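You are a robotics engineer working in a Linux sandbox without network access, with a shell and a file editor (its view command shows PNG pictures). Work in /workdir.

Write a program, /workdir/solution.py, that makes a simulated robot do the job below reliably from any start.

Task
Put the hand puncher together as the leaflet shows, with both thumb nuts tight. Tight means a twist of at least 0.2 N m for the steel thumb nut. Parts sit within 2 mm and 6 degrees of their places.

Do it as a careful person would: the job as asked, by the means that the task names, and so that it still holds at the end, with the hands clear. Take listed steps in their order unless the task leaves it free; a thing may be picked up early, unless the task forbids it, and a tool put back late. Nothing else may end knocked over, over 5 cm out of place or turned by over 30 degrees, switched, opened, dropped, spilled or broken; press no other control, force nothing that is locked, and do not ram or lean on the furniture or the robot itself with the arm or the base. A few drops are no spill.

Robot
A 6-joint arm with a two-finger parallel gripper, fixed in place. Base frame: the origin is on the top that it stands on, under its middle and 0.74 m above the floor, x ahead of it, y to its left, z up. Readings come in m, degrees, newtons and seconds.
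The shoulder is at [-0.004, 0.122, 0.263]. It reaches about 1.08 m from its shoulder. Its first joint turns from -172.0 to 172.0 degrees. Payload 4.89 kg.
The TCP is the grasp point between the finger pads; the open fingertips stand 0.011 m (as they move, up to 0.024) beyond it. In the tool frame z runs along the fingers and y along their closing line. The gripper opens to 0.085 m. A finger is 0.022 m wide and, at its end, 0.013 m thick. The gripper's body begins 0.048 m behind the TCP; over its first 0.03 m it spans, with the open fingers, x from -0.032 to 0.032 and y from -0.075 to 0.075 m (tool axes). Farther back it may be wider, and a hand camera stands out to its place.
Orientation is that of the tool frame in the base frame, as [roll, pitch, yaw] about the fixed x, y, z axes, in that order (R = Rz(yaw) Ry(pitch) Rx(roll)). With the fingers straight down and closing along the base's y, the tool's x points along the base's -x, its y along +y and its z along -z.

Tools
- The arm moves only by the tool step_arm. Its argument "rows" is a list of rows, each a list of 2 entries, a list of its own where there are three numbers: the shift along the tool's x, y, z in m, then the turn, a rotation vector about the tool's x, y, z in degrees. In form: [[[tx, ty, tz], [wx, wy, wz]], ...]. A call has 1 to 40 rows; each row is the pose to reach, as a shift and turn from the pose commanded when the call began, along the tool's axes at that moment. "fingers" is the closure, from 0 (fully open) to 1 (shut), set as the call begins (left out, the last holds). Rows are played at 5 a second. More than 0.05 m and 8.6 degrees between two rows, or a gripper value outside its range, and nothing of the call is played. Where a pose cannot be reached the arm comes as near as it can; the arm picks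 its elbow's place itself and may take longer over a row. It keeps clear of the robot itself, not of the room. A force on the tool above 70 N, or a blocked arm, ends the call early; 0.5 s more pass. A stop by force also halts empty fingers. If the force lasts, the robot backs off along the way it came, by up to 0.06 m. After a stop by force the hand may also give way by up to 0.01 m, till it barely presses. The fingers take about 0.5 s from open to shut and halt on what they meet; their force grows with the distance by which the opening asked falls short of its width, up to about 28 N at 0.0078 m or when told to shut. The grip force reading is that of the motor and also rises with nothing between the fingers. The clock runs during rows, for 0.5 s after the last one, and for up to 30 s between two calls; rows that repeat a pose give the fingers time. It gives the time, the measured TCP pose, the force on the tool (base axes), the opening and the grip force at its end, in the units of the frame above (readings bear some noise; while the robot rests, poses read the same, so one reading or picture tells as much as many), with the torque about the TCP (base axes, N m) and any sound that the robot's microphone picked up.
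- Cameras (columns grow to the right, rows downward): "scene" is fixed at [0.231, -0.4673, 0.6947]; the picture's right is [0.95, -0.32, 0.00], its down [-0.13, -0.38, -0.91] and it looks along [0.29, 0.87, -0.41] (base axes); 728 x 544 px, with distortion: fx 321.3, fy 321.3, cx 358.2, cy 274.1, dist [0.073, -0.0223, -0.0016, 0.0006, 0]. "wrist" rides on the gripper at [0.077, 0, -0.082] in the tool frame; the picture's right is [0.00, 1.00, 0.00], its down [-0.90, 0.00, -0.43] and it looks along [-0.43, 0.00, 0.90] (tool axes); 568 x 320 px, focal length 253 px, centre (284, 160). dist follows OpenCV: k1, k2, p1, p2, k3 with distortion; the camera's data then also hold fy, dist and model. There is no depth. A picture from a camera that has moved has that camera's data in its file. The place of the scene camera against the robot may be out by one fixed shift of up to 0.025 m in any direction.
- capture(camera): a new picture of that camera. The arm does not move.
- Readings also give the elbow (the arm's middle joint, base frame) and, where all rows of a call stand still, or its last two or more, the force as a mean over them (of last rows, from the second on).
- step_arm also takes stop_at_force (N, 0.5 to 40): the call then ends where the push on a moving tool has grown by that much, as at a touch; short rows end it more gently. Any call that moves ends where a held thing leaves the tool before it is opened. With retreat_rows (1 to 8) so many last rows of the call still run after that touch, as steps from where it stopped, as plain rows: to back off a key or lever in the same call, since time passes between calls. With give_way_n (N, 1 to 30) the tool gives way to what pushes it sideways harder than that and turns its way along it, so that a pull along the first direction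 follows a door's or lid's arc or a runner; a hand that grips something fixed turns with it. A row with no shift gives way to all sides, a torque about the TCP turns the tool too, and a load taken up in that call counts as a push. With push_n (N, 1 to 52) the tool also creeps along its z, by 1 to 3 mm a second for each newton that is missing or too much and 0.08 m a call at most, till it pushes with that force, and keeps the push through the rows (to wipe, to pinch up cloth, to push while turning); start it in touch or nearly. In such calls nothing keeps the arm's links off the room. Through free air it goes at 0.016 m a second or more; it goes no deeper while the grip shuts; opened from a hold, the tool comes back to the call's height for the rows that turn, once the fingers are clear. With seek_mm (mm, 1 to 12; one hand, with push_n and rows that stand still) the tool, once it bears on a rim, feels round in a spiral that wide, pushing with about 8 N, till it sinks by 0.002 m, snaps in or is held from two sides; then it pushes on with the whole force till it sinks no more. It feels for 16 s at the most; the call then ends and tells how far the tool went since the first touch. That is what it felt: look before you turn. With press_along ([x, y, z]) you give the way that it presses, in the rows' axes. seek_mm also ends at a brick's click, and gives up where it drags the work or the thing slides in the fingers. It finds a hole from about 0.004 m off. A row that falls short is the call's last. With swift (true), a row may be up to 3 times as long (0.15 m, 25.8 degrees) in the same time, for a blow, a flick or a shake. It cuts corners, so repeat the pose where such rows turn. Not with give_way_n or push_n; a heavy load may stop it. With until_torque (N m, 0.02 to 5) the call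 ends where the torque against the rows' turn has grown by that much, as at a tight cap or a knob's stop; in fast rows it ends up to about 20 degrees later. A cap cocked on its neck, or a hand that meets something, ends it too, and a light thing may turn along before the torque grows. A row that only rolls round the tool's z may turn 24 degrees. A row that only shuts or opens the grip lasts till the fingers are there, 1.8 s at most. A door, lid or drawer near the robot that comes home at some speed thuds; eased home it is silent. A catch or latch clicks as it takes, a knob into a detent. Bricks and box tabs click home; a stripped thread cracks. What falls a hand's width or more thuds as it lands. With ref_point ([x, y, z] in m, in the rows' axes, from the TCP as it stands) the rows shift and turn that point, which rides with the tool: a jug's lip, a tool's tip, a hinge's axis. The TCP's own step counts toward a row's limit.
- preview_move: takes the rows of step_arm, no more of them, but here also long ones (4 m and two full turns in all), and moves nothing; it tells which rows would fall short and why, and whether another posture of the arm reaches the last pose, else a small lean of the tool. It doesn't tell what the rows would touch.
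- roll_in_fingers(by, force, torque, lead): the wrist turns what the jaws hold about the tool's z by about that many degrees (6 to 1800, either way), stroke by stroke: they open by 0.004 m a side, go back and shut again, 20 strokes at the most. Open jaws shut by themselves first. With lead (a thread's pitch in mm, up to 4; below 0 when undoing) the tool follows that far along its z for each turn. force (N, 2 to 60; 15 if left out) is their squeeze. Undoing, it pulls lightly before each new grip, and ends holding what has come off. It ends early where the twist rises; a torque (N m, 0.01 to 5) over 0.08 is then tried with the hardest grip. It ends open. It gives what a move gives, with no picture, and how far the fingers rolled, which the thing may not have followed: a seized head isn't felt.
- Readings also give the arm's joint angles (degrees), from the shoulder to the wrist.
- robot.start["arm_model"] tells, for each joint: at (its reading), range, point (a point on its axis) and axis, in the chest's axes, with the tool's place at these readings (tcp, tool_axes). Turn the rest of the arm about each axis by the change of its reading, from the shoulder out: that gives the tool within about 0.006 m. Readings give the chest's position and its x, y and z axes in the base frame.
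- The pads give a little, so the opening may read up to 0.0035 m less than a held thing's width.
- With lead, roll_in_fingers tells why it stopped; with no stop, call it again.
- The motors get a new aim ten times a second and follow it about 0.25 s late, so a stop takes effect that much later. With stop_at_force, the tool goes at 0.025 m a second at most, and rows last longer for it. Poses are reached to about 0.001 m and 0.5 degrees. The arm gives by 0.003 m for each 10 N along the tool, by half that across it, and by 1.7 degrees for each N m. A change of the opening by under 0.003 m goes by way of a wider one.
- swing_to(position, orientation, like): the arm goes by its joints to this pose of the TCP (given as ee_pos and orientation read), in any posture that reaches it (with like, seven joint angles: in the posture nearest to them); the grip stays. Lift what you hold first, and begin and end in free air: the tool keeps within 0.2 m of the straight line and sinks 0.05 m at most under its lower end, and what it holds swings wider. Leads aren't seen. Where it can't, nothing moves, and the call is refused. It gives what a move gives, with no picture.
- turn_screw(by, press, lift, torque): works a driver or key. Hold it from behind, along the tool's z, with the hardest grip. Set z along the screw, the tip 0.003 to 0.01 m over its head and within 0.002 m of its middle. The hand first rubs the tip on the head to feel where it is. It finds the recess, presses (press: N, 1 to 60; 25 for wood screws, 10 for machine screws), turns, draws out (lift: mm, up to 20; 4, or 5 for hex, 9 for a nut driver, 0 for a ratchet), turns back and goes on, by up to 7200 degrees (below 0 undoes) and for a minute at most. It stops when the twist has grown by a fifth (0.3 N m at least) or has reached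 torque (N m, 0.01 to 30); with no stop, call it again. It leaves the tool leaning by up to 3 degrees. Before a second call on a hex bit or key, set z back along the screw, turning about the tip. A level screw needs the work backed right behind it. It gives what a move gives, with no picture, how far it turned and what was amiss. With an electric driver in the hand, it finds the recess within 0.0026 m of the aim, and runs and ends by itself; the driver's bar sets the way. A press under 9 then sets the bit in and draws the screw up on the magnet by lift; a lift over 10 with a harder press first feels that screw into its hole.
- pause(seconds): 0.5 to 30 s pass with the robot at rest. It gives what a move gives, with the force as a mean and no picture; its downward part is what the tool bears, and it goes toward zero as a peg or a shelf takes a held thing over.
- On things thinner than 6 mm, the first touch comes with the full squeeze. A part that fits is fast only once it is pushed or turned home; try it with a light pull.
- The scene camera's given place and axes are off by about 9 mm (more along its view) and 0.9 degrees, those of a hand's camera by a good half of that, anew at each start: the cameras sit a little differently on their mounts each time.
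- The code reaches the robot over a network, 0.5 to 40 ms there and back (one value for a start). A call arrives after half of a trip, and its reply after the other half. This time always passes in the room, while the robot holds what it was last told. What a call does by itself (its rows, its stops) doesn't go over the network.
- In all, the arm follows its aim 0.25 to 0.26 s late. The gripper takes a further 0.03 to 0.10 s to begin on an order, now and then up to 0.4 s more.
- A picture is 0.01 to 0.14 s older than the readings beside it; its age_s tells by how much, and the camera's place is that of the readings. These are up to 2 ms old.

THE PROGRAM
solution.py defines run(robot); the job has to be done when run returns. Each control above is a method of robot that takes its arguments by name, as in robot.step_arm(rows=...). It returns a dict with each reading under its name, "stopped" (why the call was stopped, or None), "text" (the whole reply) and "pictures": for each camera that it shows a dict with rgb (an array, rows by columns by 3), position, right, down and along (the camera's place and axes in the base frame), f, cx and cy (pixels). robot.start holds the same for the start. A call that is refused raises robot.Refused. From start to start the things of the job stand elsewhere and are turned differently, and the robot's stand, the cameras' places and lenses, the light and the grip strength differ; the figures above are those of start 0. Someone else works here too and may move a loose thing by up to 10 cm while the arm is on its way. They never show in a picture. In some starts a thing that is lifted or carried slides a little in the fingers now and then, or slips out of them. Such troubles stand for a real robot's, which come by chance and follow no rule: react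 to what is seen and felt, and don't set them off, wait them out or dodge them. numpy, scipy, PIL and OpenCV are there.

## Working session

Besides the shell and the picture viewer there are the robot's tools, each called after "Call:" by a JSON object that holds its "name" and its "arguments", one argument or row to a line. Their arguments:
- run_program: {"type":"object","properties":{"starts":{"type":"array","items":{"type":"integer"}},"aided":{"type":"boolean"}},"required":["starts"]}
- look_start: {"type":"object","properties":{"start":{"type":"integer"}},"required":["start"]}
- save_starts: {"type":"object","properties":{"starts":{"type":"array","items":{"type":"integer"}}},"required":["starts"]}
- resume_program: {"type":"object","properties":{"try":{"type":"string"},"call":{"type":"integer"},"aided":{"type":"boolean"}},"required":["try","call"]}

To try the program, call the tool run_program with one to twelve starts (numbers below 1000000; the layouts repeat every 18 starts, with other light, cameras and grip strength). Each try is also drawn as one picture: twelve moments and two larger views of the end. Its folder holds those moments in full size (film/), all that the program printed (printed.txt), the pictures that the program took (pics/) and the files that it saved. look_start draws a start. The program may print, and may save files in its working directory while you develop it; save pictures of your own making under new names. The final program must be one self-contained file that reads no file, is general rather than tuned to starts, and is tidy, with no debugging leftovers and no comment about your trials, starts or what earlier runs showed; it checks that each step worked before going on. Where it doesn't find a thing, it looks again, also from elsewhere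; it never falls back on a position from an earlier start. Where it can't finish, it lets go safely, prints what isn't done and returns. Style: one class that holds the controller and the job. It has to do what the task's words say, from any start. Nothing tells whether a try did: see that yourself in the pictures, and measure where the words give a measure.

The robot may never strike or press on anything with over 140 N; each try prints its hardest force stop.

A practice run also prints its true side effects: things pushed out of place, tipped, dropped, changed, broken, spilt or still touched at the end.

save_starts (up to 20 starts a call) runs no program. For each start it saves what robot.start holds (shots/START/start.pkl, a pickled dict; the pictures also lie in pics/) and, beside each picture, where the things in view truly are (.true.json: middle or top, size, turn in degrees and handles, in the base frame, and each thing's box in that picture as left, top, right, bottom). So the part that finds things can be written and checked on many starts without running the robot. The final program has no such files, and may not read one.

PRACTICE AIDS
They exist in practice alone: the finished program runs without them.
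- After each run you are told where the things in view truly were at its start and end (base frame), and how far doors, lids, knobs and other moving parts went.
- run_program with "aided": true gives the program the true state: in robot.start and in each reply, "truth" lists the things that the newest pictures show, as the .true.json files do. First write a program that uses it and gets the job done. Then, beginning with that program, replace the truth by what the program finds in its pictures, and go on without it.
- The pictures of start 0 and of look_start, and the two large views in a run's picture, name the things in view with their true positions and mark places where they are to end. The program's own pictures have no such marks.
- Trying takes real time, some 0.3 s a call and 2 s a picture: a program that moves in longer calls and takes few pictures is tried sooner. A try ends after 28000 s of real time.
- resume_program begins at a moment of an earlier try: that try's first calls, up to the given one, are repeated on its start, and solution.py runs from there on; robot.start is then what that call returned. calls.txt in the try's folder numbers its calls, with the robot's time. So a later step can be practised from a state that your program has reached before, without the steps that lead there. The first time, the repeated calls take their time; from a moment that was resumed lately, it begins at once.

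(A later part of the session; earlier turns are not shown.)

```bash
cd /workdir && cat src/10_geometry.py src/20_arm.py
```

```text
"""Assembles the hand puncher: dies, stop strip, guide bar, thumb nuts, springs, pins.

Everything is found with the wrist camera, by colour first and then by fitting edge models
of the parts to its pictures. Grasps and paths are checked against those models.
Lengths are in metres and angles in degrees, unless a name or comment says otherwise.
"""
from collections import Counter
from functools import lru_cache
from itertools import product
from types import SimpleNamespace as Record

import cv2
import numpy as np
from scipy import ndimage
from scipy.linalg import block_diag
from scipy.spatial import ConvexHull, KDTree
from scipy.spatial.transform import Rotation

MM = 0.001
UP = np.array([0.0, 0.0, 1.0])
FLAT = np.array([1.0, 1.0, 0.0])


# ---------------------------------------------------------------- geometry

def norm(v):
    return np.sqrt(np.square(v).sum(-1))


def unit(v):
    v = np.asarray(v, float)
    return v / np.maximum(norm(v), 1e-12)[..., None]


def turn(axis, degrees):
    return Rotation.from_rotvec(unit(axis) * degrees, degrees=True).as_matrix()


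def turn_vector(R):
    return Rotation.from_matrix(R).as_rotvec(degrees=True)


def angle(a, b):
    return np.degrees(np.arccos(np.clip(unit(a) @ unit(b), -1, 1)))


def heading(v):
    return np.degrees(np.arctan2(v[1], v[0]))


def wrap(degrees):
    return (degrees + 180) % 360 - 180


def along(degrees):
    return np.array([np.cos(np.radians(degrees)), np.sin(np.radians(degrees)), 0.0])


def tip_over(a, b):
    """The shortest rotation that takes direction a to direction b."""
    axis = np.cross(a, b)
    return turn(axis if norm(axis) > 1e-9 else np.cross(a, [0.6, 0.8, 0.1]), angle(a, b))


def grid(*axes):
    return np.stack(np.meshgrid(*axes, indexing="ij"), -1).reshape(-1, len(axes))


def spread(low, high, step):
    return np.linspace(low, high, int(np.ceil((high - low) / step - 1e-9)) + 1)


def circle(x, y, z, radius, count):
    t = (np.arange(count) + 0.5) * 2 * np.pi / count
    out = np.column_stack([np.cos(t), np.sin(t), 0 * t])
    return np.array([x, y, z]) + radius * out, np.cross(UP, out)


def segment(a, b, step):
    a, b = np.array(a, float), np.array(b, float)
    count = max(2, int(round(norm(b - a) / step)))
    t = (np.arange(count)[:, None] + 0.5) / count
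    return a + (b - a) * t, np.tile(unit(b - a), (count, 1))


def rectangle(x0, x1, y0, y1):
    return [(x0, y0), (x1, y0), (x1, y1), (x0, y1)]


def raised(corners, z):
    return [(x, y, z) for x, y in corners]


def box_corners(box):
    return grid(box[0:2], box[2:4], box[4:6])


def box_skin(box, step):
    points = grid(*(spread(box[k], box[k + 1], step) for k in (0, 2, 4)))
    return points[(np.isclose(points, box[0::2]) | np.isclose(points, box[1::2])).any(1)]


def drum_rims(drum):
    x, y, radius, *ends = drum
    return np.vstack([circle(x, y, z, radius, 16)[0] for z in ends])


# ---------------------------------------------------------------- models of the things

def shape(colour, boxes=(), drums=(), wedges=(), outlines=(), holes=(), step=8):
    """A model from sizes in mm; its origin is the middle of its underside.

    boxes: (x0, x1, y0, y1, z0, z1); drums: (x, y, radius, z0, z1); holes: (x, y, z, radius);
    wedges and outlines are lists of corners.
    """
    edges = [segment(a, b, step) for corners in outlines for a, b in zip(corners, corners[1:] + corners[:1])]
    edges += [circle(x, y, z, r, 12 if r < 6 else 20) for x, y, z, r in holes]
    edges += [circle(x, y, z, r, 8 if r < 5 else 24) for x, y, r, z0, z1 in drums if z1 - z0 > 8 for z in (z0, z1)]
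    boxes, drums = np.reshape(boxes, (-1, 6)) * MM, np.reshape(drums, (-1, 5)) * MM
    solids = [box_corners(box) for box in boxes] + [np.array(wedge) * MM for wedge in wedges]
    rims = [drum_rims(drum) for drum in drums]
    skin = np.vstack(solids + rims + [box_skin(box, step * MM) for box in boxes])
    return Record(colour=colour, drums=drums, skin=skin, round=not solids,
                  hulls=[np.linspace(solid[:, None], solid, 9).reshape(-1, 3) for solid in solids] + rims,
                  faces=[np.unique(ConvexHull(solid).equations.round(7), axis=0) for solid in solids],
                  points=np.vstack([e[0] for e in edges]) * MM, tangents=np.vstack([e[1] for e in edges]),
                  middle=(skin.min(0) + skin.max(0)) / 2, size=np.ptp(skin, axis=0))


STRIP_OUTLINE = [(-95, 20.6), (-95, -20.6), (-73, -20.6), (-73, -1.5), (73, -1.5), (73, -20.6), (95, -20.6), (95, 20.6)]
LEAFLET_FACE = [(-210, -96, 1), (210, -96, 1), (210, 57, 265), (-210, 57, 265)]
SHAPES = {
    "base": shape("blue", boxes=[(-100, 100, -50, 50, 0, 17.8)], drums=[(x, 22, 3.8, 17.8, 53.8) for x in (-78, 78)],
                  outlines=[raised(rectangle(-99.9, 99.9, -49.9, 49.9), 17.6)],
                  holes=[(x, -15, 17.6, 11.4) for x in (-34, 34)]),
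    "strip": shape("white", boxes=[(-95, 95, -1.5, 20.6, 0, 13), (-95, -73, -20.6, 20.6, 0, 13), (73, 95, -20.6, 20.6, 0, 13)],
                   outlines=[raised(STRIP_OUTLINE, z) for z in (0, 13)],
                   holes=[(x, 9.5, 13, 4.2) for x in (-78, 78)], step=6),
    "bar": shape("steel", boxes=[(-95, 95, -29.1, 29.1, 0, 14)],
                 outlines=[raised(rectangle(-95, 95, -29.1, 29.1), z) for z in (0, 14)],
                 holes=[(x, 18.4, 14, 4.2) for x in (-78, 78)] + [(x, -18.6, 14, 9.9) for x in (-34, 34)], step=7),
    "die": shape("brass", drums=[(0, 0, 10.85, 0.8, 16.2)], holes=[(0, 0, z, 3.9) for z in (0, 17)]),
    "nut": shape("steel", drums=[(0, 0, 13.05, 3.2, 14.7), (0, 0, 6.5, 0, 3.2)],
                 holes=[(0, 0, 0, 6.5), (0, 0, 0, 4.4), (0, 0, 15, 4.4)]),
    "spring": shape("red", drums=[(0, 0, 9.25, 0.6, 19.4)], holes=[(0, 0, z, 3.6) for z in (0, 20)]),
    "pin": shape("black", drums=[(0, 0, 13.6, 31.5, 44), (0, 0, 8.8, 44, 48.6), (0, 0, 2.85, 0, 31.5)],
                 holes=[(0, 0, 48.6, 8.8)]),
    "board": shape("wood", boxes=[(-150, 150, -105, 105, 0, 9), (93, 137, -15, 95, 9, 41)],
                   outlines=[raised(rectangle(-150, 150, -105, 105), 8.8), raised(rectangle(93, 137, -15, 95), 41)],
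                   holes=[(115, y, 41, 3.7) for y in (10, 70)], step=10),
    "leaflet": shape("white", wedges=[LEAFLET_FACE + [(-210, 97, 0), (210, 97, 0)]], outlines=[LEAFLET_FACE], step=20),
    "clutter": shape(None, boxes=[(190, 420, 50, 350, 0, 245)], outlines=[raised(rectangle(190, 420, 50, 350), 0)], step=80),
}
REVERSIBLE = ("die", "strip", "spring")


def body(kind, R, p):
    return Record(kind=kind, shape=SHAPES[kind], R=np.array(R, float), p=np.array(p, float))


def centred(kind, R, centre):
    return body(kind, R, centre - R @ SHAPES[kind].middle)


def carried(thing, p, R):
    """A thing given in a frame, as it stands when that frame is at p with the axes R."""
    return body(thing.kind, R @ thing.R, p + R @ thing.p)


def relative(thing, p, R):
    return body(thing.kind, R.T @ thing.R, (thing.p - p) @ R)


def members(thing, riders):
    """A thing together with the parts that ride on it, which are given in its frame."""
    return [thing] + [carried(rider, thing.p, thing.R) for rider in riders]


def without(things, *left_out):
    return [thing for thing in things if not any(thing is other for other in left_out)]


def centre(thing):
    return thing.p + thing.R @ thing.shape.middle


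def skin(thing):
    return thing.shape.skin @ thing.R.T + thing.p


def tilt(thing):
    return angle(thing.R[:, 2], UP)


def distance(points, thing):
    """How far the points lie outside a thing; never more than in truth."""
    local = (points - thing.p) @ thing.R
    gaps = [(local @ faces[:, :3].T + faces[:, 3]).max(-1) for faces in thing.shape.faces]
    for x, y, radius, z0, z1 in thing.shape.drums:
        height = local[..., 2]
        gaps.append(np.maximum(norm(local[..., :2] - [x, y]) - radius, np.maximum(z0 - height, height - z1)))
    return np.min(gaps, axis=0)


def ground(point, things):
    """The height of the highest surface over a point of the table."""
    column = point * FLAT + np.arange(0, 80, 0.5)[:, None] * MM * UP
    return max([0.0] + [column[distance(column, thing) < 0.2 * MM, 2].max(initial=0) for thing in things])


def edges(thing, eye):
    """Points and tangents of the edges of a thing, with its round sides as seen from the eye."""
    points, tangents = [thing.shape.points], [thing.shape.tangents]
    local = (eye - thing.p) @ thing.R
    for x, y, radius, z0, z1 in thing.shape.drums:
        to_eye = (local - [x, y, 0]) * FLAT
        if norm(to_eye) > 1.5 * radius and z1 - z0 > 8 * MM:
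            ahead, out = radius / norm(to_eye), unit(to_eye)
            for side in (-1, 1):
                foot = [x, y, 0] + radius * (ahead * out + side * np.sqrt(1 - ahead ** 2) * np.array([-out[1], out[0], 0]))
                line = segment(foot + z0 * UP, foot + z1 * UP, 3 * MM)
                points.append(line[0])
                tangents.append(line[1])
    return np.vstack(points) @ thing.R.T + thing.p, np.vstack(tangents) @ thing.R.T


def hidden(points, eye, things, shrink=0.25 * MM):
    """Which points have one of the things between them and the eye."""
    out = np.zeros(len(points), bool)
    sight = unit(points - eye)
    for thing in things:
        offset = centre(thing) - eye
        if not (offset @ offset - (sight @ offset) ** 2 < thing.shape.size @ thing.shape.size / 4).any():
            continue
        start = (points - thing.p) @ thing.R
        ray = (eye - thing.p) @ thing.R - start + 1e-12
        for faces in thing.shape.faces:
            rate = ray @ faces[:, :3].T
            t = -(start @ faces[:, :3].T + faces[:, 3] + shrink) / rate
            out |= np.where(rate < 0, t, 0).max(1) < np.where(rate > 0, t, 1).min(1)
        for x, y, radius, z0, z1 in thing.shape.drums:
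            offset = start[:, :2] - [x, y]
            t0, t1 = (z0 + shrink - start[:, 2]) / ray[:, 2], (z1 - shrink - start[:, 2]) / ray[:, 2]
            low, high = np.maximum(np.minimum(t0, t1), 0), np.minimum(np.maximum(t0, t1), 1)
            nearest = np.clip(-(offset * ray[:, :2]).sum(1) / (ray[:, :2] ** 2).sum(1), low, high)
            out |= (low < high) & (norm(offset + nearest[:, None] * ray[:, :2]) < radius - shrink)
    return out


# ---------------------------------------------------------------- arm and hand

SHOULDER = np.array([0.06, 0.0, 0.263])
UPPER_ARM, FOREARM, SIDE_STEP, WRIST_STEP, HAND_LENGTH = 0.425, 0.392, 0.134, 0.1, 0.242
LONGEST_SPAN = 0.813
FAR = 1.11  # parts that lie farther out are hard to grasp
ROLL_LIMIT = 171
FULL_OPENING = 0.0855
TALLEST_PART = 0.05
SKIM = 0.01
PAD_HALF_WIDTH = 0.011
CAMERA_PLACE = np.array([0.077, 0.0, -0.082])
HAND_BOXES = np.array([(-38, 38, -42, 42, -150, -60), (64, 98, -17, 17, -110, -78), (-58, -30, -20, 20, -122, -78)]) * MM


def tool_axes(facing, lean=0.0):
    """Fingers down, the camera looking toward `facing`; a positive lean swings the fingers that way."""
    return turn(UP, facing) @ turn([0, 1, 0], 180 - lean)


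def wrist_frame(p, z):
    wrist = p - HAND_LENGTH * z
    reach = (wrist - SHOULDER) * FLAT
    left = along(90 + heading(reach) - np.degrees(np.arcsin(min(SIDE_STEP / norm(reach), 1))))
    return wrist, left, unit(np.cross(z, left))


def posture(p, R):
    """Where the arm's joints lie for a tool pose, the angle of the last one, and whether the arm can do it.

    Its `span` runs from the shoulder to the wrist; its `room` is how far the wrist keeps off the robot's stand.
    """
    wrist, left, link = wrist_frame(p, R[:, 2])
    knuckle = wrist - WRIST_STEP * link - SIDE_STEP * left
    span = norm(knuckle - SHOULDER)
    way = (knuckle - SHOULDER) / span
    part = min((UPPER_ARM ** 2 - FOREARM ** 2 + span ** 2) / (2 * span), UPPER_ARM)
    room = norm((knuckle - SHOULDER) * FLAT) - np.interp(knuckle[2], [0.16, 0.21], [0.29, 0.17])
    elbow = SHOULDER + part * way + np.sqrt(UPPER_ARM ** 2 - part ** 2) * np.cross(way, left)
    roll = np.degrees(np.arctan2(link @ R[:, 1], -link @ R[:, 0]))
    return Record(joints=[wrist, wrist - WRIST_STEP * link, knuckle, elbow], roll=roll, span=span, room=room,
                  possible=room > 0 and span < LONGEST_SPAN and abs(roll) < ROLL_LIMIT)


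def comfortable(pose):
    """Whether a pose leaves the arm room for small corrections and a lift."""
    arm = posture(*pose)
    return arm.room > 0.015 and arm.span < LONGEST_SPAN - 0.005 and abs(arm.roll) < ROLL_LIMIT - 5


def rolled(p, z, roll):
    """The tool's axes at p, given its z and the angle of the last joint."""
    x = turn(z, roll) @ -wrist_frame(p, z)[2]
    return np.column_stack([x, np.cross(z, x), z])


def between(start, end, step=0.04):
    """Poses along a straight line, eased at both ends; the last joint never passes its stop."""
    (p0, R0), (p1, R1) = start, end
    if norm(p1 - p0) < 0.1 * MM and np.allclose(R0, R1, atol=1e-3):
        return []
    roll0, roll1 = posture(*start).roll, posture(*end).roll
    count = int(np.ceil(max(norm(p1 - p0) / step, norm(turn_vector(R0.T @ R1)) / 7, abs(roll1 - roll0) / 9, 1)))
    while True:
        shares = np.cumsum([1, 2] + [3] * (count - 1) + [2, 1]) / (3 * count + 3)
        poses = [start]
        for t in shares:
            p = p0 + t * (p1 - p0)
            poses.append((p, rolled(p, unit(R0[:, 2] + t * (R1 - R0)[:, 2]), roll0 + t * (roll1 - roll0))))
        if all(norm(turn_vector(a[1].T @ b[1])) < 7.8 for a, b in zip(poses, poses[1:])):
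            return poses[1:]
        count += 1 + count // 8


def finger_depth(opening):
    """How far the fingertips stand beyond the TCP."""
    return 0.0243 - 0.055 * (1 - np.sqrt(1 - ((opening / 2 - 0.005) / 0.05715) ** 2))


def finger_boxes(opening):
    """The pads, the links and the knuckles of both fingers as boxes in the tool frame."""
    y, z = opening / 2, finger_depth(opening)
    one = np.array([(-0.011, 0.011, y, y + 0.013, z - 0.040, z),
                    (-0.014, 0.014, y + 0.005, y + 0.031, z - 0.062, z - 0.036),
                    (-0.020, 0.020, y + 0.001, y + 0.020, z - 0.062, z - 0.040),
                    (-0.020, 0.020, 0.0, max(y + 0.033, 0.066), -0.105, z - 0.060)])
    return np.stack([one, one[:, [0, 1, 3, 2, 4, 5]] * [1, 1, -1, -1, 1, 1]], 1).reshape(-1, 6)


@lru_cache(maxsize=None)
def hand_points(opening_mm):
    """Points all over the hand in the tool frame, and the room that each of them needs."""
    boxes = finger_boxes(opening_mm * MM)
    groups = [(boxes[:2], 5, 0), (boxes[2:6], 11, 2), (boxes[6:], 16, 4), (HAND_BOXES, 18, 5)]
    skins = [(box_skin(box, step * MM), room * MM) for group, step, room in groups for box in group]
    return np.vstack([s for s, _ in skins]), np.concatenate([np.full(len(s), room) for s, room in skins])


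def clearance(pose, opening, things, held=None, floor=0.0):
    """The least gap from hand, arm and held part to the floor and the things; -1 if out of reach."""
    p, R = pose
    arm = posture(p, R)
    if not arm.possible:
        return -1.0
    points, room = hand_points(round(opening / MM))
    if held:
        points, room = np.vstack([points, skin(held)]), np.r_[room, np.zeros(len(held.shape.skin))]
    flange = np.linspace(p - 0.15 * R[:, 2], arm.joints[0], 3)
    wrist = np.vstack([np.linspace(a, b, 5) for a, b in zip(arm.joints[:2], arm.joints[1:])])
    forearm = np.linspace(*arm.joints[2:], 12)
    points = np.vstack([points @ R.T + p, flange, wrist, forearm])
    room = np.r_[room, np.repeat([0.05, 0.068, 0.055], [len(flange), len(wrist), len(forearm)])]
    least = (points[:, 2] - room).min() - floor
    for thing in things:
        near = norm(points - centre(thing)) - room < norm(thing.shape.size) / 2 + least
        if near.any():
            least = min(least, (distance(points[near], thing) - room[near]).min())
    return least


def shifted(pose, shift):
    return pose[0] + shift, pose[1]


def lifted(pose, height):
    """The pose raised to a height, and drawn in as far as the arm's length demands."""
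    p, R = shifted(pose, max(height - pose[0][2], 0) * UP)
    while p[2] > pose[0][2] and posture(p, R).span > LONGEST_SPAN - 0.002 and norm(p * FLAT) > 0.5:
        p = p - 0.003 * unit(p * FLAT)
    return p, R


def lowered(poses, first, last, opening, things, held):
    """A clear way let down, by gentle slopes, till the held part skims over the things; its ends keep the given heights."""
    heights = np.array([p[2] for p, _ in poses])
    for index, (p, R) in enumerate(poses):
        while clearance((np.r_[p[:2], heights[index] - 0.003], R), opening, things, held) > SKIM:
            heights[index] -= 0.003
    heights[[0, -1]] = np.maximum(heights[[0, -1]], [first, last])
    rows = np.arange(len(poses))
    heights = (heights - 0.008 * np.maximum(abs(rows - rows[:, None]) - 1, 0)).max(1)
    return [(np.r_[p[:2], height], R) for (p, R), height in zip(poses, heights)]


def route(start, end, opening, things, held):
    """The poses of the lowest clear way up, across and down; None if there is none.

    A part is carried slowly, and one that could roll away also very low, so that it comes to no harm if it slips.
    """
    floor, margin, step = (0.014, 0.016, 0.013) if held else (TALLEST_PART, 0.012, 0.04)
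    for height in (0, *np.arange(0.04, 0.145, 0.01), 0.16, 0.19, 0.23, 0.28, 0.34, 0.42):
        a, b = lifted(start, height), lifted(end, height)
        if any(clearance(pose, opening, things, held, floor) < margin for pose in [a] + between(a, b, 0.015)[::-1]):
            continue
        if all(clearance(pose, opening, things) > 0 for pose in between(end, b, 0.01)[2:]):
            across = [a] + between(a, b, step)
            if held and held.shape.round:
                across = lowered(across, start[0][2], end[0][2], opening, things, held)
            return between(start, across[0], 0.02) + across[1:] + between(across[-1], end, 0.02) + [end]
    return None
```

```bash
cd /workdir && cat src/50_job.py
```

```text
# ---------------------------------------------------------------- the robot and its job

HIGH = 0.4
THREAD_PITCH = 1.25 * MM
TIGHT_TORQUES = (0.3, 0.26, 0.23, 0.21)  # N m; the lower ones serve where the pads slip before the first is reached
LONGEST_SLIDE = 0.009
MOST_STALLS = 7
SWEEPS = ((0, 0), (0.08, 120), (-0.08, -120), (0, 60))  # each with its shift to the side and the camera's turn
ANYWHERE = grid(np.arange(0.0, 1.25, 0.01), np.arange(-1.1, 0.9, 0.01), [0.0])


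class Setback(Exception):
    """A step did not work as planned."""


class Assembler:
    def __init__(self, robot):
        self.robot = robot
        self.read(robot.start)
        self.mount_error = np.zeros(6)
        self.calibrated = False
        self.cloth = self.table = self.board = self.base = self.held = None
        self.scenery, self.loose, self.failed_grasps = [], [], []
        self.slots = empty_slots()

    # ---- moving

    def read(self, reply):
        self.p = np.array(reply["ee_pos"])
        self.R = Rotation.from_euler("xyz", reply["orientation"], degrees=True).as_matrix()
        self.pose = self.p, self.R
        self.opening = reply["opening"]
        return reply["stopped"]

    def call(self, control, **arguments):
        """Runs one of the robot's controls; returns why it stopped early, if it did."""
        try:
            stopped = self.read(getattr(self.robot, control)(**arguments))
        except self.robot.Refused as refusal:
            raise Setback(f"{control} was refused: {refusal}") from refusal
        if self.held and self.opening < self.held.width / 2:
            kind, self.held = self.held.kind, None
            raise Setback(f"the {kind} is no longer in the fingers")
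        return stopped

    def play(self, poses, **options):
        while poses:
            if norm(poses[0][0] - self.p) > 0.035 or norm(turn_vector(self.R.T @ poses[0][1])) > 6:
                poses = between(self.pose, poses[0]) + poses[1:]
            turned = [norm(turn_vector(self.R.T @ R)) > 150 for _, R in poses[:39]] + [True]
            count = turned.index(True) + 1
            rows = [[((p - self.p) @ self.R).tolist(), turn_vector(self.R.T @ R).tolist()] for p, R in poses[:count]]
            stopped = self.call("step_arm", rows=rows, **options)
            if stopped:
                return stopped
            poses = poses[count:]

    def move(self, poses):
        """Goes through free air along the poses."""
        stopped = self.play(poses)
        if stopped or norm(poses[-1][0] - self.p) > 0.015:
            raise Setback(stopped or "the arm fell short of its aim")

    def go_straight(self, pose, step):
        self.move(between(self.pose, pose, step) + [pose])

    def travel(self, pose):
        poses = route(self.pose, pose, self.opening, self.things(), self.held)
        if not poses:
            raise Setback("there is no clear way for the arm")
        self.move(poses)

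    def settle(self, pose):
        for _ in range(2):
            if norm(pose[0] - self.p) > 0.4 * MM or norm(turn_vector(self.R.T @ pose[1])) > 0.3:
                self.go_straight(pose, 0.003)

    def feel(self, target, force, step):
        """Shifts the tool toward a point until it meets something; returns how far it is from the point."""
        shares = spread(0, 1, step / max(norm(target - self.p), step))[1:]
        self.play([shifted(self.pose, t * (target - self.p)) for t in shares], stop_at_force=force)
        return norm(target - self.p)

    def set_fingers(self, opening):
        self.play([self.pose] * 2, fingers=float(np.clip(1 - opening / FULL_OPENING, 0, 1)))

    def release(self):
        """Opens a little and leaves upward."""
        width, self.held = self.opening, None
        self.set_fingers(width + RELEASE_GAP + 1.5 * MM)
        self.rise(0.045)

    def rise(self, height):
        self.go_straight(lifted(self.pose, self.p[2] + height), 0.015)

    # ---- looking

    def fitted(self):
        return [slot for slot in self.slots if slot.filled]

    def to_fit(self):
        return [slot for slot in self.slots if not slot.filled]

    def in_place(self, slot):
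        return carried(slot, self.base.p, self.base.R)

    def assembly(self):
        return members(self.base, self.fitted()) if self.base else []

    def things(self):
        return self.scenery + self.loose + self.assembly()

    def look(self):
        view = prepare(self.robot.capture(camera="wrist")["pictures"]["wrist"], self.opening, *self.pose)
        mount(view, self.mount_error, 4 if self.calibrated else 12)
        if self.cloth is None:
            self.cloth = cloth_tone([view])
        classify(view, self.cloth)
        return view

    def look_down(self, way, radius):
        self.travel((radius * along(way) + HIGH * UP, tool_axes(way)))
        return self.look()

    def look_at(self, target, reach, earlier=(), facing=None):
        """A view of the target, or none if the arm cannot get there."""
        place = plan_view(target, reach, self.pose, self.things(), earlier, facing)
        if not place:
            return []
        self.travel(place.pose)
        return [self.look()]

    def look_round(self, target, reach, count):
        """Views of the target from different sides."""
        if self.opening < FULL_OPENING - 0.005:
            self.set_fingers(FULL_OPENING)
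        views = []
        for _ in range(count):
            views += self.look_at(target, reach, views)
        if not views:
            raise Setback("there is no place to look from")
        return views

    # ---- finding things

    def take_stock(self, sweeps):
        """Finds out anew where everything is and which parts are in place."""
        self.set_fingers(FULL_OPENING)
        views = self.overview()
        if self.calibrated:
            self.review_all()
        else:
            self.calibrate_camera(views)
        self.survey(views, sweeps)

    def overview(self):
        """Finds the base, the board and the leaflet from high up."""
        if not self.scenery:
            self.rise(HIGH - self.p[2])
        views = []
        for way in (heading(self.base.p) if self.base else -15, 20, -50, 60, -90):
            views.append(self.look_down(way, 0.42))
            if self.find_base(views):
                break
        else:
            raise Setback("the base is nowhere to be seen")
        views += [self.look_down(heading(self.base.p), radius) for radius in (0.6, 0.82)]
        self.cloth = cloth_tone(views[-3:-1])
        for view in views:
            classify(view, self.cloth)
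        self.find_scenery(views)
        return views

    def find_base(self, views):
        found = find_large("base", views, None, [], ANYWHERE)
        guesses = [centred("base", found.R @ turn(UP, yaw), centre(found)) for yaw in (0, 180)] if found else []
        bases = [fit(guess, views, [], RESTING, riders=self.fitted()) for guess in guesses + self.assembly()[:1]]
        scores = [support(members(base, self.fitted()), views, []) for base in bases]
        if bases and max(scores) > CONVINCING or found and found.score > 0.3:
            self.base = bases[np.argmax(scores)]
            return True

    def find_scenery(self, views):
        """The board and the leaflet that faces it; whatever stands beside the leaflet is kept clear of as a whole."""
        self.table, found = map_table(views), []
        places = ANYWHERE[within(self.table.hull, ANYWHERE)]
        for kind in ("board", "leaflet"):
            thing = find_large(kind, views, None, found + self.assembly(), places, *found, last_seen=self.scenery)
            if not thing or thing.score < 0.3:
                raise Setback(f"the {kind} is nowhere to be seen")
            found.append(thing)
        self.board, leaflet = found
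        self.scenery = [self.board, leaflet, body("clutter", leaflet.R, leaflet.p)]

    def calibrate_camera(self, far_views):
        """Finds how the camera sits on its mount, from views all round the bare base."""
        views = []
        for way, reach in ((-135, 0.16), (-45, 0.2), (45, 0.16), (135, 0.2)):
            views += self.look_at(self.base.p + 0.018 * UP, reach, facing=heading(self.base.p) + way)
        blue = [Record(**{**vars(view), "tensor": edge_tensor(cv2.GaussianBlur(view.colour["blue"], (0, 0), 1.5))})
                for view in views]
        rough, error = calibrate(self.base, blue, self.mount_error, (24, 18, 12, 8, 6))
        results = []
        for yaw in (0, 180):
            base, fine = calibrate(centred("base", rough.R @ turn(UP, yaw), centre(rough)), views, error, (6, 4, 3, 2, 1.5))
            results.append((support([base], views, []), base, fine))
        score, base, error = max(results, key=lambda result: result[0])
        if len(views) < 3 or score < 0.65:
            raise Setback("the views of the base do not agree")
        self.base, self.mount_error = calibrate(base, views + far_views, error, (3, 2, 1.5, 1.2, 1, 1, 1))
        self.calibrated = True
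        for view in far_views:
            mount(view, self.mount_error)

    def survey(self, far_views, sweeps):
        """Finds the loose parts by so many sweeps along the table, and by more while some are missing or in doubt."""
        wanted = Counter(slot.kind for slot in self.to_fit())
        way = unit((self.board.p - self.base.p) * FLAT)
        length = norm(self.board.p - self.base.p)
        views = []
        for count, (side, spin) in enumerate(SWEEPS, 1):
            for step in spread(-0.1, length + 0.2, 0.13):
                target = self.base.p + step * way + side * np.cross(UP, way)
                views += self.look_at(target, 0.28, facing=heading(way) + spin)
            if count < min(sweeps, len(SWEEPS)):
                continue
            self.find_scenery(far_views + views)
            known = self.scenery + self.assembly()
            large = []
            for kind in ("strip", "bar"):
                part = wanted[kind] and find_large(kind, views + far_views[-1:], self.table, known + large, ANYWHERE)
                if part and part.score > CONVINCING:
                    large.append(part)
            small = {kind: count for kind, count in wanted.items() if SHAPES[kind].round}
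            self.loose = large + find_small(small, views, self.table, known + large)
            self.table = map_table(far_views + views, self.loose)
            if sum(part.score > CERTAIN for part in self.loose) == len(self.to_fit()):
                return

    def inspect(self, part):
        """Looks closely at a loose part and returns it as it truly lies, with the views of it."""
        views = self.look_round(thickest(part), 0.15, 2) if part.shape.round else self.look_round(centre(part), 0.2, 3)
        others = without(self.things(), part)
        if part.shape.round:
            found = find_round(part.kind, clues(part.kind, views, self.table, others), others, thickest(part), 0.024)
        else:
            found = find_large(part.kind, views, self.table, others, ANYWHERE[norm(ANYWHERE - part.p * FLAT) < 0.03])
        if not found or found.score < CONVINCING:
            raise Setback(f"the {part.kind} is not where it was")
        if part.kind == "nut" and wrong_way_up(found, views):
            found = flipped(found)
        found.views = views
        self.loose = without(self.loose, part) + [found]
        return found

    def locate_base(self, views, riders, in_front):
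        others = self.scenery + self.loose + [in_front]
        base = fit(self.base, views, others, RESTING, riders=riders)
        if support(members(base, riders), views, others, unseen=1) < CONVINCING:
            raise Setback("the base is not where it was")
        self.base = base

    def seated(self, slot, views):
        """The part as it sits in its place, or None; a nut may sit anywhere on its stud."""
        planned = self.in_place(slot)
        others = self.scenery + members(self.base, without(self.fitted(), slot))
        play = 0.008 if slot.kind == "nut" else 0
        guesses = [body(slot.kind, planned.R, planned.p + rise * UP) for rise in np.linspace(0, play, 5 if play else 1)]
        part = max((fit(guess, views, others, stiffness(2, 2), (3, 2, 1.5, 1, 1)) for guess in guesses),
                   key=lambda part: support([part], views, others))
        part.rise = part.p[2] - planned.p[2]
        shown = support([part], views, others) > 0.55 and colour_shares(part, clues(slot.kind, views, None, []))[0] > 0.2
        aside = norm((thickest(part) - thickest(planned) if part.shape.round else part.p - planned.p) * FLAT)
        if shown and aside < 2 * MM and -2 * MM < part.rise < play + 2 * MM and tilt(part) < 6:
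            return part

    def review(self, slot):
        """Checks from two sides whether a place holds its part, and returns the part if so."""
        believed, slot.filled = slot.filled, True
        try:
            views = self.look_round(centre(self.in_place(slot)), 0.17, 2)
        finally:
            slot.filled = believed
        self.locate_base(views, without(self.fitted(), slot), self.in_place(slot))
        part = self.seated(slot, views)
        slot.filled, slot.tight = bool(part), bool(part) and slot.tight
        return part

    def review_all(self):
        """Checks the places of the parts that show, and those that are to be filled next."""
        next_kinds = [slot.kind for slot in self.to_fit()[:1]]
        for slot in self.slots[::-1]:
            if (slot.filled or slot.kind in next_kinds) and not any(covers(upper, slot) for upper in self.fitted()):
                self.review(slot)

    # ---- handling parts

    def way_down(self, slopes, things):
        """A planner that puts a held part on bare cloth between the base and the board."""
        spots = free_spots(self.table, self.base.p + 0.2 * unit(self.board.p - self.base.p), things)
        return lambda held, start: plan_set_down(held, start, slopes, spots, self.table, things)

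    def choose_grasp(self, part, slot):
        """A grasp that serves to fit the part; failing that, one to put it down more handily."""
        others, spec = without(self.things(), part), GRIPS[part.kind]
        if slot and (part.kind in ("strip", "bar", "pin") or tilt(part) < 1):
            goal = self.in_place(slot)
            grasp = plan_grasp(part, self.pose, spec.steepest, spec.lowest,
                               lambda held, start: plan_insertion(held, start, goal, others), others, self.failed_grasps)
            if grasp:
                return grasp, True
        for slopes in STANCES[part.kind]:
            grasp = plan_grasp(part, self.pose, 180, -1 if slopes == LYING else 2.5 * MM,
                               self.way_down(slopes, others), others, self.failed_grasps)
            if grasp:
                return grasp, False
        return None, False

    def pick(self, part, grasp):
        """Takes a part as planned; the grasp counts as failed until the part is in the fingers."""
        others = without(self.things(), part)
        self.failed_grasps.append(grasp.pose)
        self.set_fingers(grasp.opening)
        before = shifted(grasp.pose, -APPROACH * grasp.R[:, 2])
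        self.travel(before)
        self.settle(before)
        if self.feel(grasp.pose[0], 6, 0.004) > 0.004:
            raise Setback(f"something is in the way to the {part.kind}")
        view = self.look()
        ties = stiffness([2, 2, 0.1], [0.1, 0.1, 2]) if tilt(part) % 179 < 1 else stiffness(1, 2)
        seen = fit(grasp.part, [view] + part.views, others, ties, (3, 2, 1.5, 1, 1))
        if support([seen], [view], others) < 0.3:
            raise Setback(f"the {part.kind} is not between the fingers")
        self.set_fingers(0)
        if not min(grasp.width, grasp.spec.width) - 0.004 < self.opening < grasp.width + 0.005:
            raise Setback(f"the fingers did not close on the {part.kind}")
        self.held = gripped(seen, grasp.spec, self.pose, self.opening)
        self.loose = without(self.loose, part)
        self.failed_grasps.pop()
        self.held.first_seen = self.see_held(self.look())

    def see_held(self, view):
        """The held part in the tool frame, as a view shows it."""
        ties = stiffness([2, 0.2, 2], [0.3, 3, 0.3], self.R)
        fits = [fit(carried(self.held, self.p + rise * MM * UP, self.R), [view], [], ties) for rise in (0, -2, 2)]
        return relative(max(fits, key=lambda part: support([part], [view], [])), *self.pose)

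    def set_down(self):
        """Puts the held part on bare cloth and returns it as it should lie."""
        for slopes in STANCES[self.held.kind]:
            place = self.way_down(slopes, self.things())(self.held, self.pose)
            if place:
                break
        else:
            raise Setback(f"there is no room to put the {self.held.kind} down")
        self.travel(shifted(place.pose, (SKIM if self.held.shape.round else 0.03) * UP))
        if self.feel(place.pose[0] - 0.004 * UP, 3, 0.002) > 0.015:
            self.table.cells = self.table.cells[norm(self.table.cells - place.spot) > 0.04 + self.held.shape.size[0] / 2]
            raise Setback(f"something lies where the {self.held.kind} was to be put down")
        part = carried(self.held, *self.pose)
        self.loose.append(part)
        self.release()
        return part

    def make_room(self, part):
        """Helps a part that cannot be grasped: rakes it in if it is too far, else moves a close neighbour."""
        def gap(other):
            return distance(skin(other), part).min()

        strips = [other for other in self.loose if other.kind == "strip"]
        if strips and part.shape.round and norm(centre(part)) > FAR:
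            self.rake_in(part, strips[0])
            return
        for other in sorted((other for other in without(self.loose, part) if gap(other) < 0.06), key=gap):
            other = self.inspect(other)
            grasp, _ = self.choose_grasp(other, None)
            if grasp:
                self.pick(other, grasp)
                self.set_down()
                return
        raise Setback(f"the {part.kind} cannot be grasped as it lies")

    def rake_in(self, part, strip):
        """Draws a part nearer that lies beyond the arm's reach, with the strip as a hook."""
        strip = self.inspect(strip)
        others = without(self.things(), strip, part)
        grasp = plan_grasp(strip, self.pose, 180, 2.5 * MM, lambda held, start: plan_rake(held, start, part, others),
                           others + [part], self.failed_grasps)
        if not grasp:
            raise Setback(f"the {part.kind} is out of reach")
        self.pick(strip, grasp)
        plan = plan_rake(self.held, self.pose, part, others)
        if plan:
            self.travel(shifted(plan.pose, 0.04 * UP))
            if self.feel(plan.pose[0], 3, 0.002) < 0.01:
                self.feel(self.p + plan.stroke, 8, 0.003)
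                part.p = part.p + (self.p - plan.pose[0]) * FLAT
        self.set_down()

    def insert(self, slot):
        """Carries the held part to its place and lowers it in; tells whether it went all the way."""
        for _ in range(2):
            plan = plan_insertion(self.held, self.pose, self.in_place(slot), self.things())
            if not plan:
                return False
            self.travel(shifted(plan.pose, max(slot.depth + 0.016, 0.07 - slot.p[2]) * UP))
            if self.feel(plan.pose[0] + (slot.depth + LONGEST_SLIDE) * UP, 5, 0.004) > 0.006:
                raise Setback(f"something is in the way of the {slot.kind}")
            view = self.look()
            seen = self.see_held(view)
            if min(norm(turn_vector(seen.R.T @ before.R)) for before in (self.held, self.held.first_seen)) > 6:
                return False
            self.locate_base([view], self.fitted(), carried(self.held, *self.pose))
            goal = self.in_place(slot)
            if self.held.shape.round:
                goal.R = plan.pose[1] @ self.held.R
            end = holding(self.held, goal)
            if self.lower_into(slot, end):
                return True
            self.feel(np.r_[self.p[:2], end[0][2] + slot.depth + 0.016], 15, 0.003)
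        return False

    def lower_into(self, slot, end):
        """Feels down to the end pose, and round for the opening where the part comes to bear too early.

        A part that has sunk in the fingers is home early: it is then hemmed in, or has gone most of a long way.
        """
        self.settle(shifted(end, (slot.depth + LONGEST_SLIDE) * UP))
        before, hemmed_in = np.inf, False
        for attempt in range(4):
            self.feel(np.r_[(self.p if attempt else end[0])[:2], end[0][2] - 0.003], 4, MM)
            short = self.p[2] - end[0][2]
            if slot.kind == "nut" and (attempt or short < slot.depth - 1.2 * MM):
                return short < slot.depth + 1.5 * MM
            stays = before - short < 1.5 * MM and short < LONGEST_SLIDE
            if short < 1.3 * MM or stays and (hemmed_in or slot.depth > 2 * LONGEST_SLIDE):
                return True
            if attempt < 3:
                before = short
                hemmed_in = self.play([self.pose] * 2, push_n=6, seek_mm=3, press_along=(-UP @ self.R).tolist())
        return False

    def twist(self, degrees, torque):
        """Turns the nut between the jaws; tells whether its twist reached the torque on the way."""
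        stopped = self.call("roll_in_fingers", by=degrees, force=15, torque=torque, lead=THREAD_PITCH / MM)
        if self.opening < GRIPS["nut"].width / 2:
            raise Setback("the nut is not between the jaws")
        return "torque asked for" in (stopped or "")

    def screw_down(self, slot):
        """Turns a nut till it bears, or till the fingertips are about to touch the bar; tells whether it bears."""
        self.held = None
        for _ in range(6):
            room = self.p[2] - finger_depth(GRIPS["nut"].width) - self.in_place(slot).p[2] - 0.8 * MM
            if room < 0.1 * MM:
                break
            if self.twist(min(360 * room / THREAD_PITCH, 1800), TIGHT_TORQUES[-1]):
                return True
        return False

    def install(self, slot):
        """Brings a part to its place, by way of the cloth if it cannot be fitted as it lies."""
        parts = sorted((part for part in self.loose if part.kind == slot.kind), key=lambda part: norm(part.p - self.base.p))
        if not parts:
            raise Setback(f"no loose {slot.kind} was found")
        part = parts[0]
        for _ in range(6):
            part = self.inspect(part)
            grasp, direct = self.choose_grasp(part, slot)
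            if not grasp:
                self.make_room(part)
                continue
            self.pick(part, grasp)
            if direct and self.insert(slot):
                slot.filled = True
                if slot.kind == "nut":
                    self.screw_down(slot)
                    self.rise(0.045)
                else:
                    self.release()
                if not self.review(slot):
                    raise Setback(f"the {slot.kind} does not sit in its place")
                return
            part = self.set_down()
        raise Setback(f"the {slot.kind} does not go into its place")

    def tighten(self, slot):
        """Tries the twist of a nut on its stud once more, and checks that it has come down on the bar."""
        nut = self.review(slot)
        if not nut:
            raise Setback("a nut is not on its stud")
        nut = body("nut", np.eye(3), self.in_place(slot).p + max(nut.rise, 0) * UP)
        others = self.scenery + self.loose + members(self.base, without(self.fitted(), slot))
        grasp = plan_grasp(nut, self.pose, 1, GRIPS["nut"].lowest, lambda held, start: Record(cost=0), others)
        if not grasp:
            raise Setback("a nut cannot be reached")
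        self.set_fingers(grasp.opening)
        self.travel(shifted(grasp.pose, 0.025 * UP))
        if self.feel(grasp.pose[0], 6, 0.003) > 0.004:
            raise Setback("something is in the way to a nut")
        self.settle(grasp.pose)
        twisted = self.screw_down(slot) and any(self.twist(90, torque) for torque in TIGHT_TORQUES)
        self.rise(0.045)
        nut = self.review(slot)
        slot.tight = bool(twisted and nut and nut.rise < 3 * MM)
        if not slot.tight:
            raise Setback("a nut did not come tight")

    # ---- the job

    def assemble(self):
        for slot in self.slots:
            if slot.kind == "spring":
                for nut in self.slots:
                    if nut.kind == "nut" and not nut.tight:
                        self.tighten(nut)
            if not slot.filled:
                self.install(slot)

    def let_go(self):
        """Leaves the hand empty, open and above the parts."""
        try:
            if self.held:
                self.set_down()
        except Setback as setback:
            print(f"Setback: {setback}.")
        if self.held:
            self.feel(self.p * FLAT, 3, 0.003)
        if self.held or self.p[2] < 0.12:
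            self.release()

    def undone(self):
        return ([f"fit a {slot.kind}" for slot in self.to_fit()]
                + ["tighten a nut" for slot in self.slots if slot.kind == "nut" and not slot.tight])

    def run(self):
        """Does the job; after a setback it takes stock and goes on, until too many in a row bring no progress."""
        stalls, fewest = 0, len(self.undone())
        while stalls < MOST_STALLS:
            try:
                self.let_go()
                self.take_stock(sweeps=1 + stalls)
                self.assemble()
                break
            except Setback as setback:
                print(f"Setback: {setback}.")
                left = len(self.undone())
                stalls, fewest = 1 if left < fewest else stalls + 1, min(left, fewest)
        try:
            self.let_go()
            self.look_down(heading(self.p), 0.5)
        except Setback as setback:
            print(f"The hand could not withdraw: {setback}.")
        left = self.undone()
        print(f"Not done: {', '.join(left)}." if left else "The hand puncher is assembled and both nuts are tight.")


def run(robot):
    Assembler(robot).run()
```

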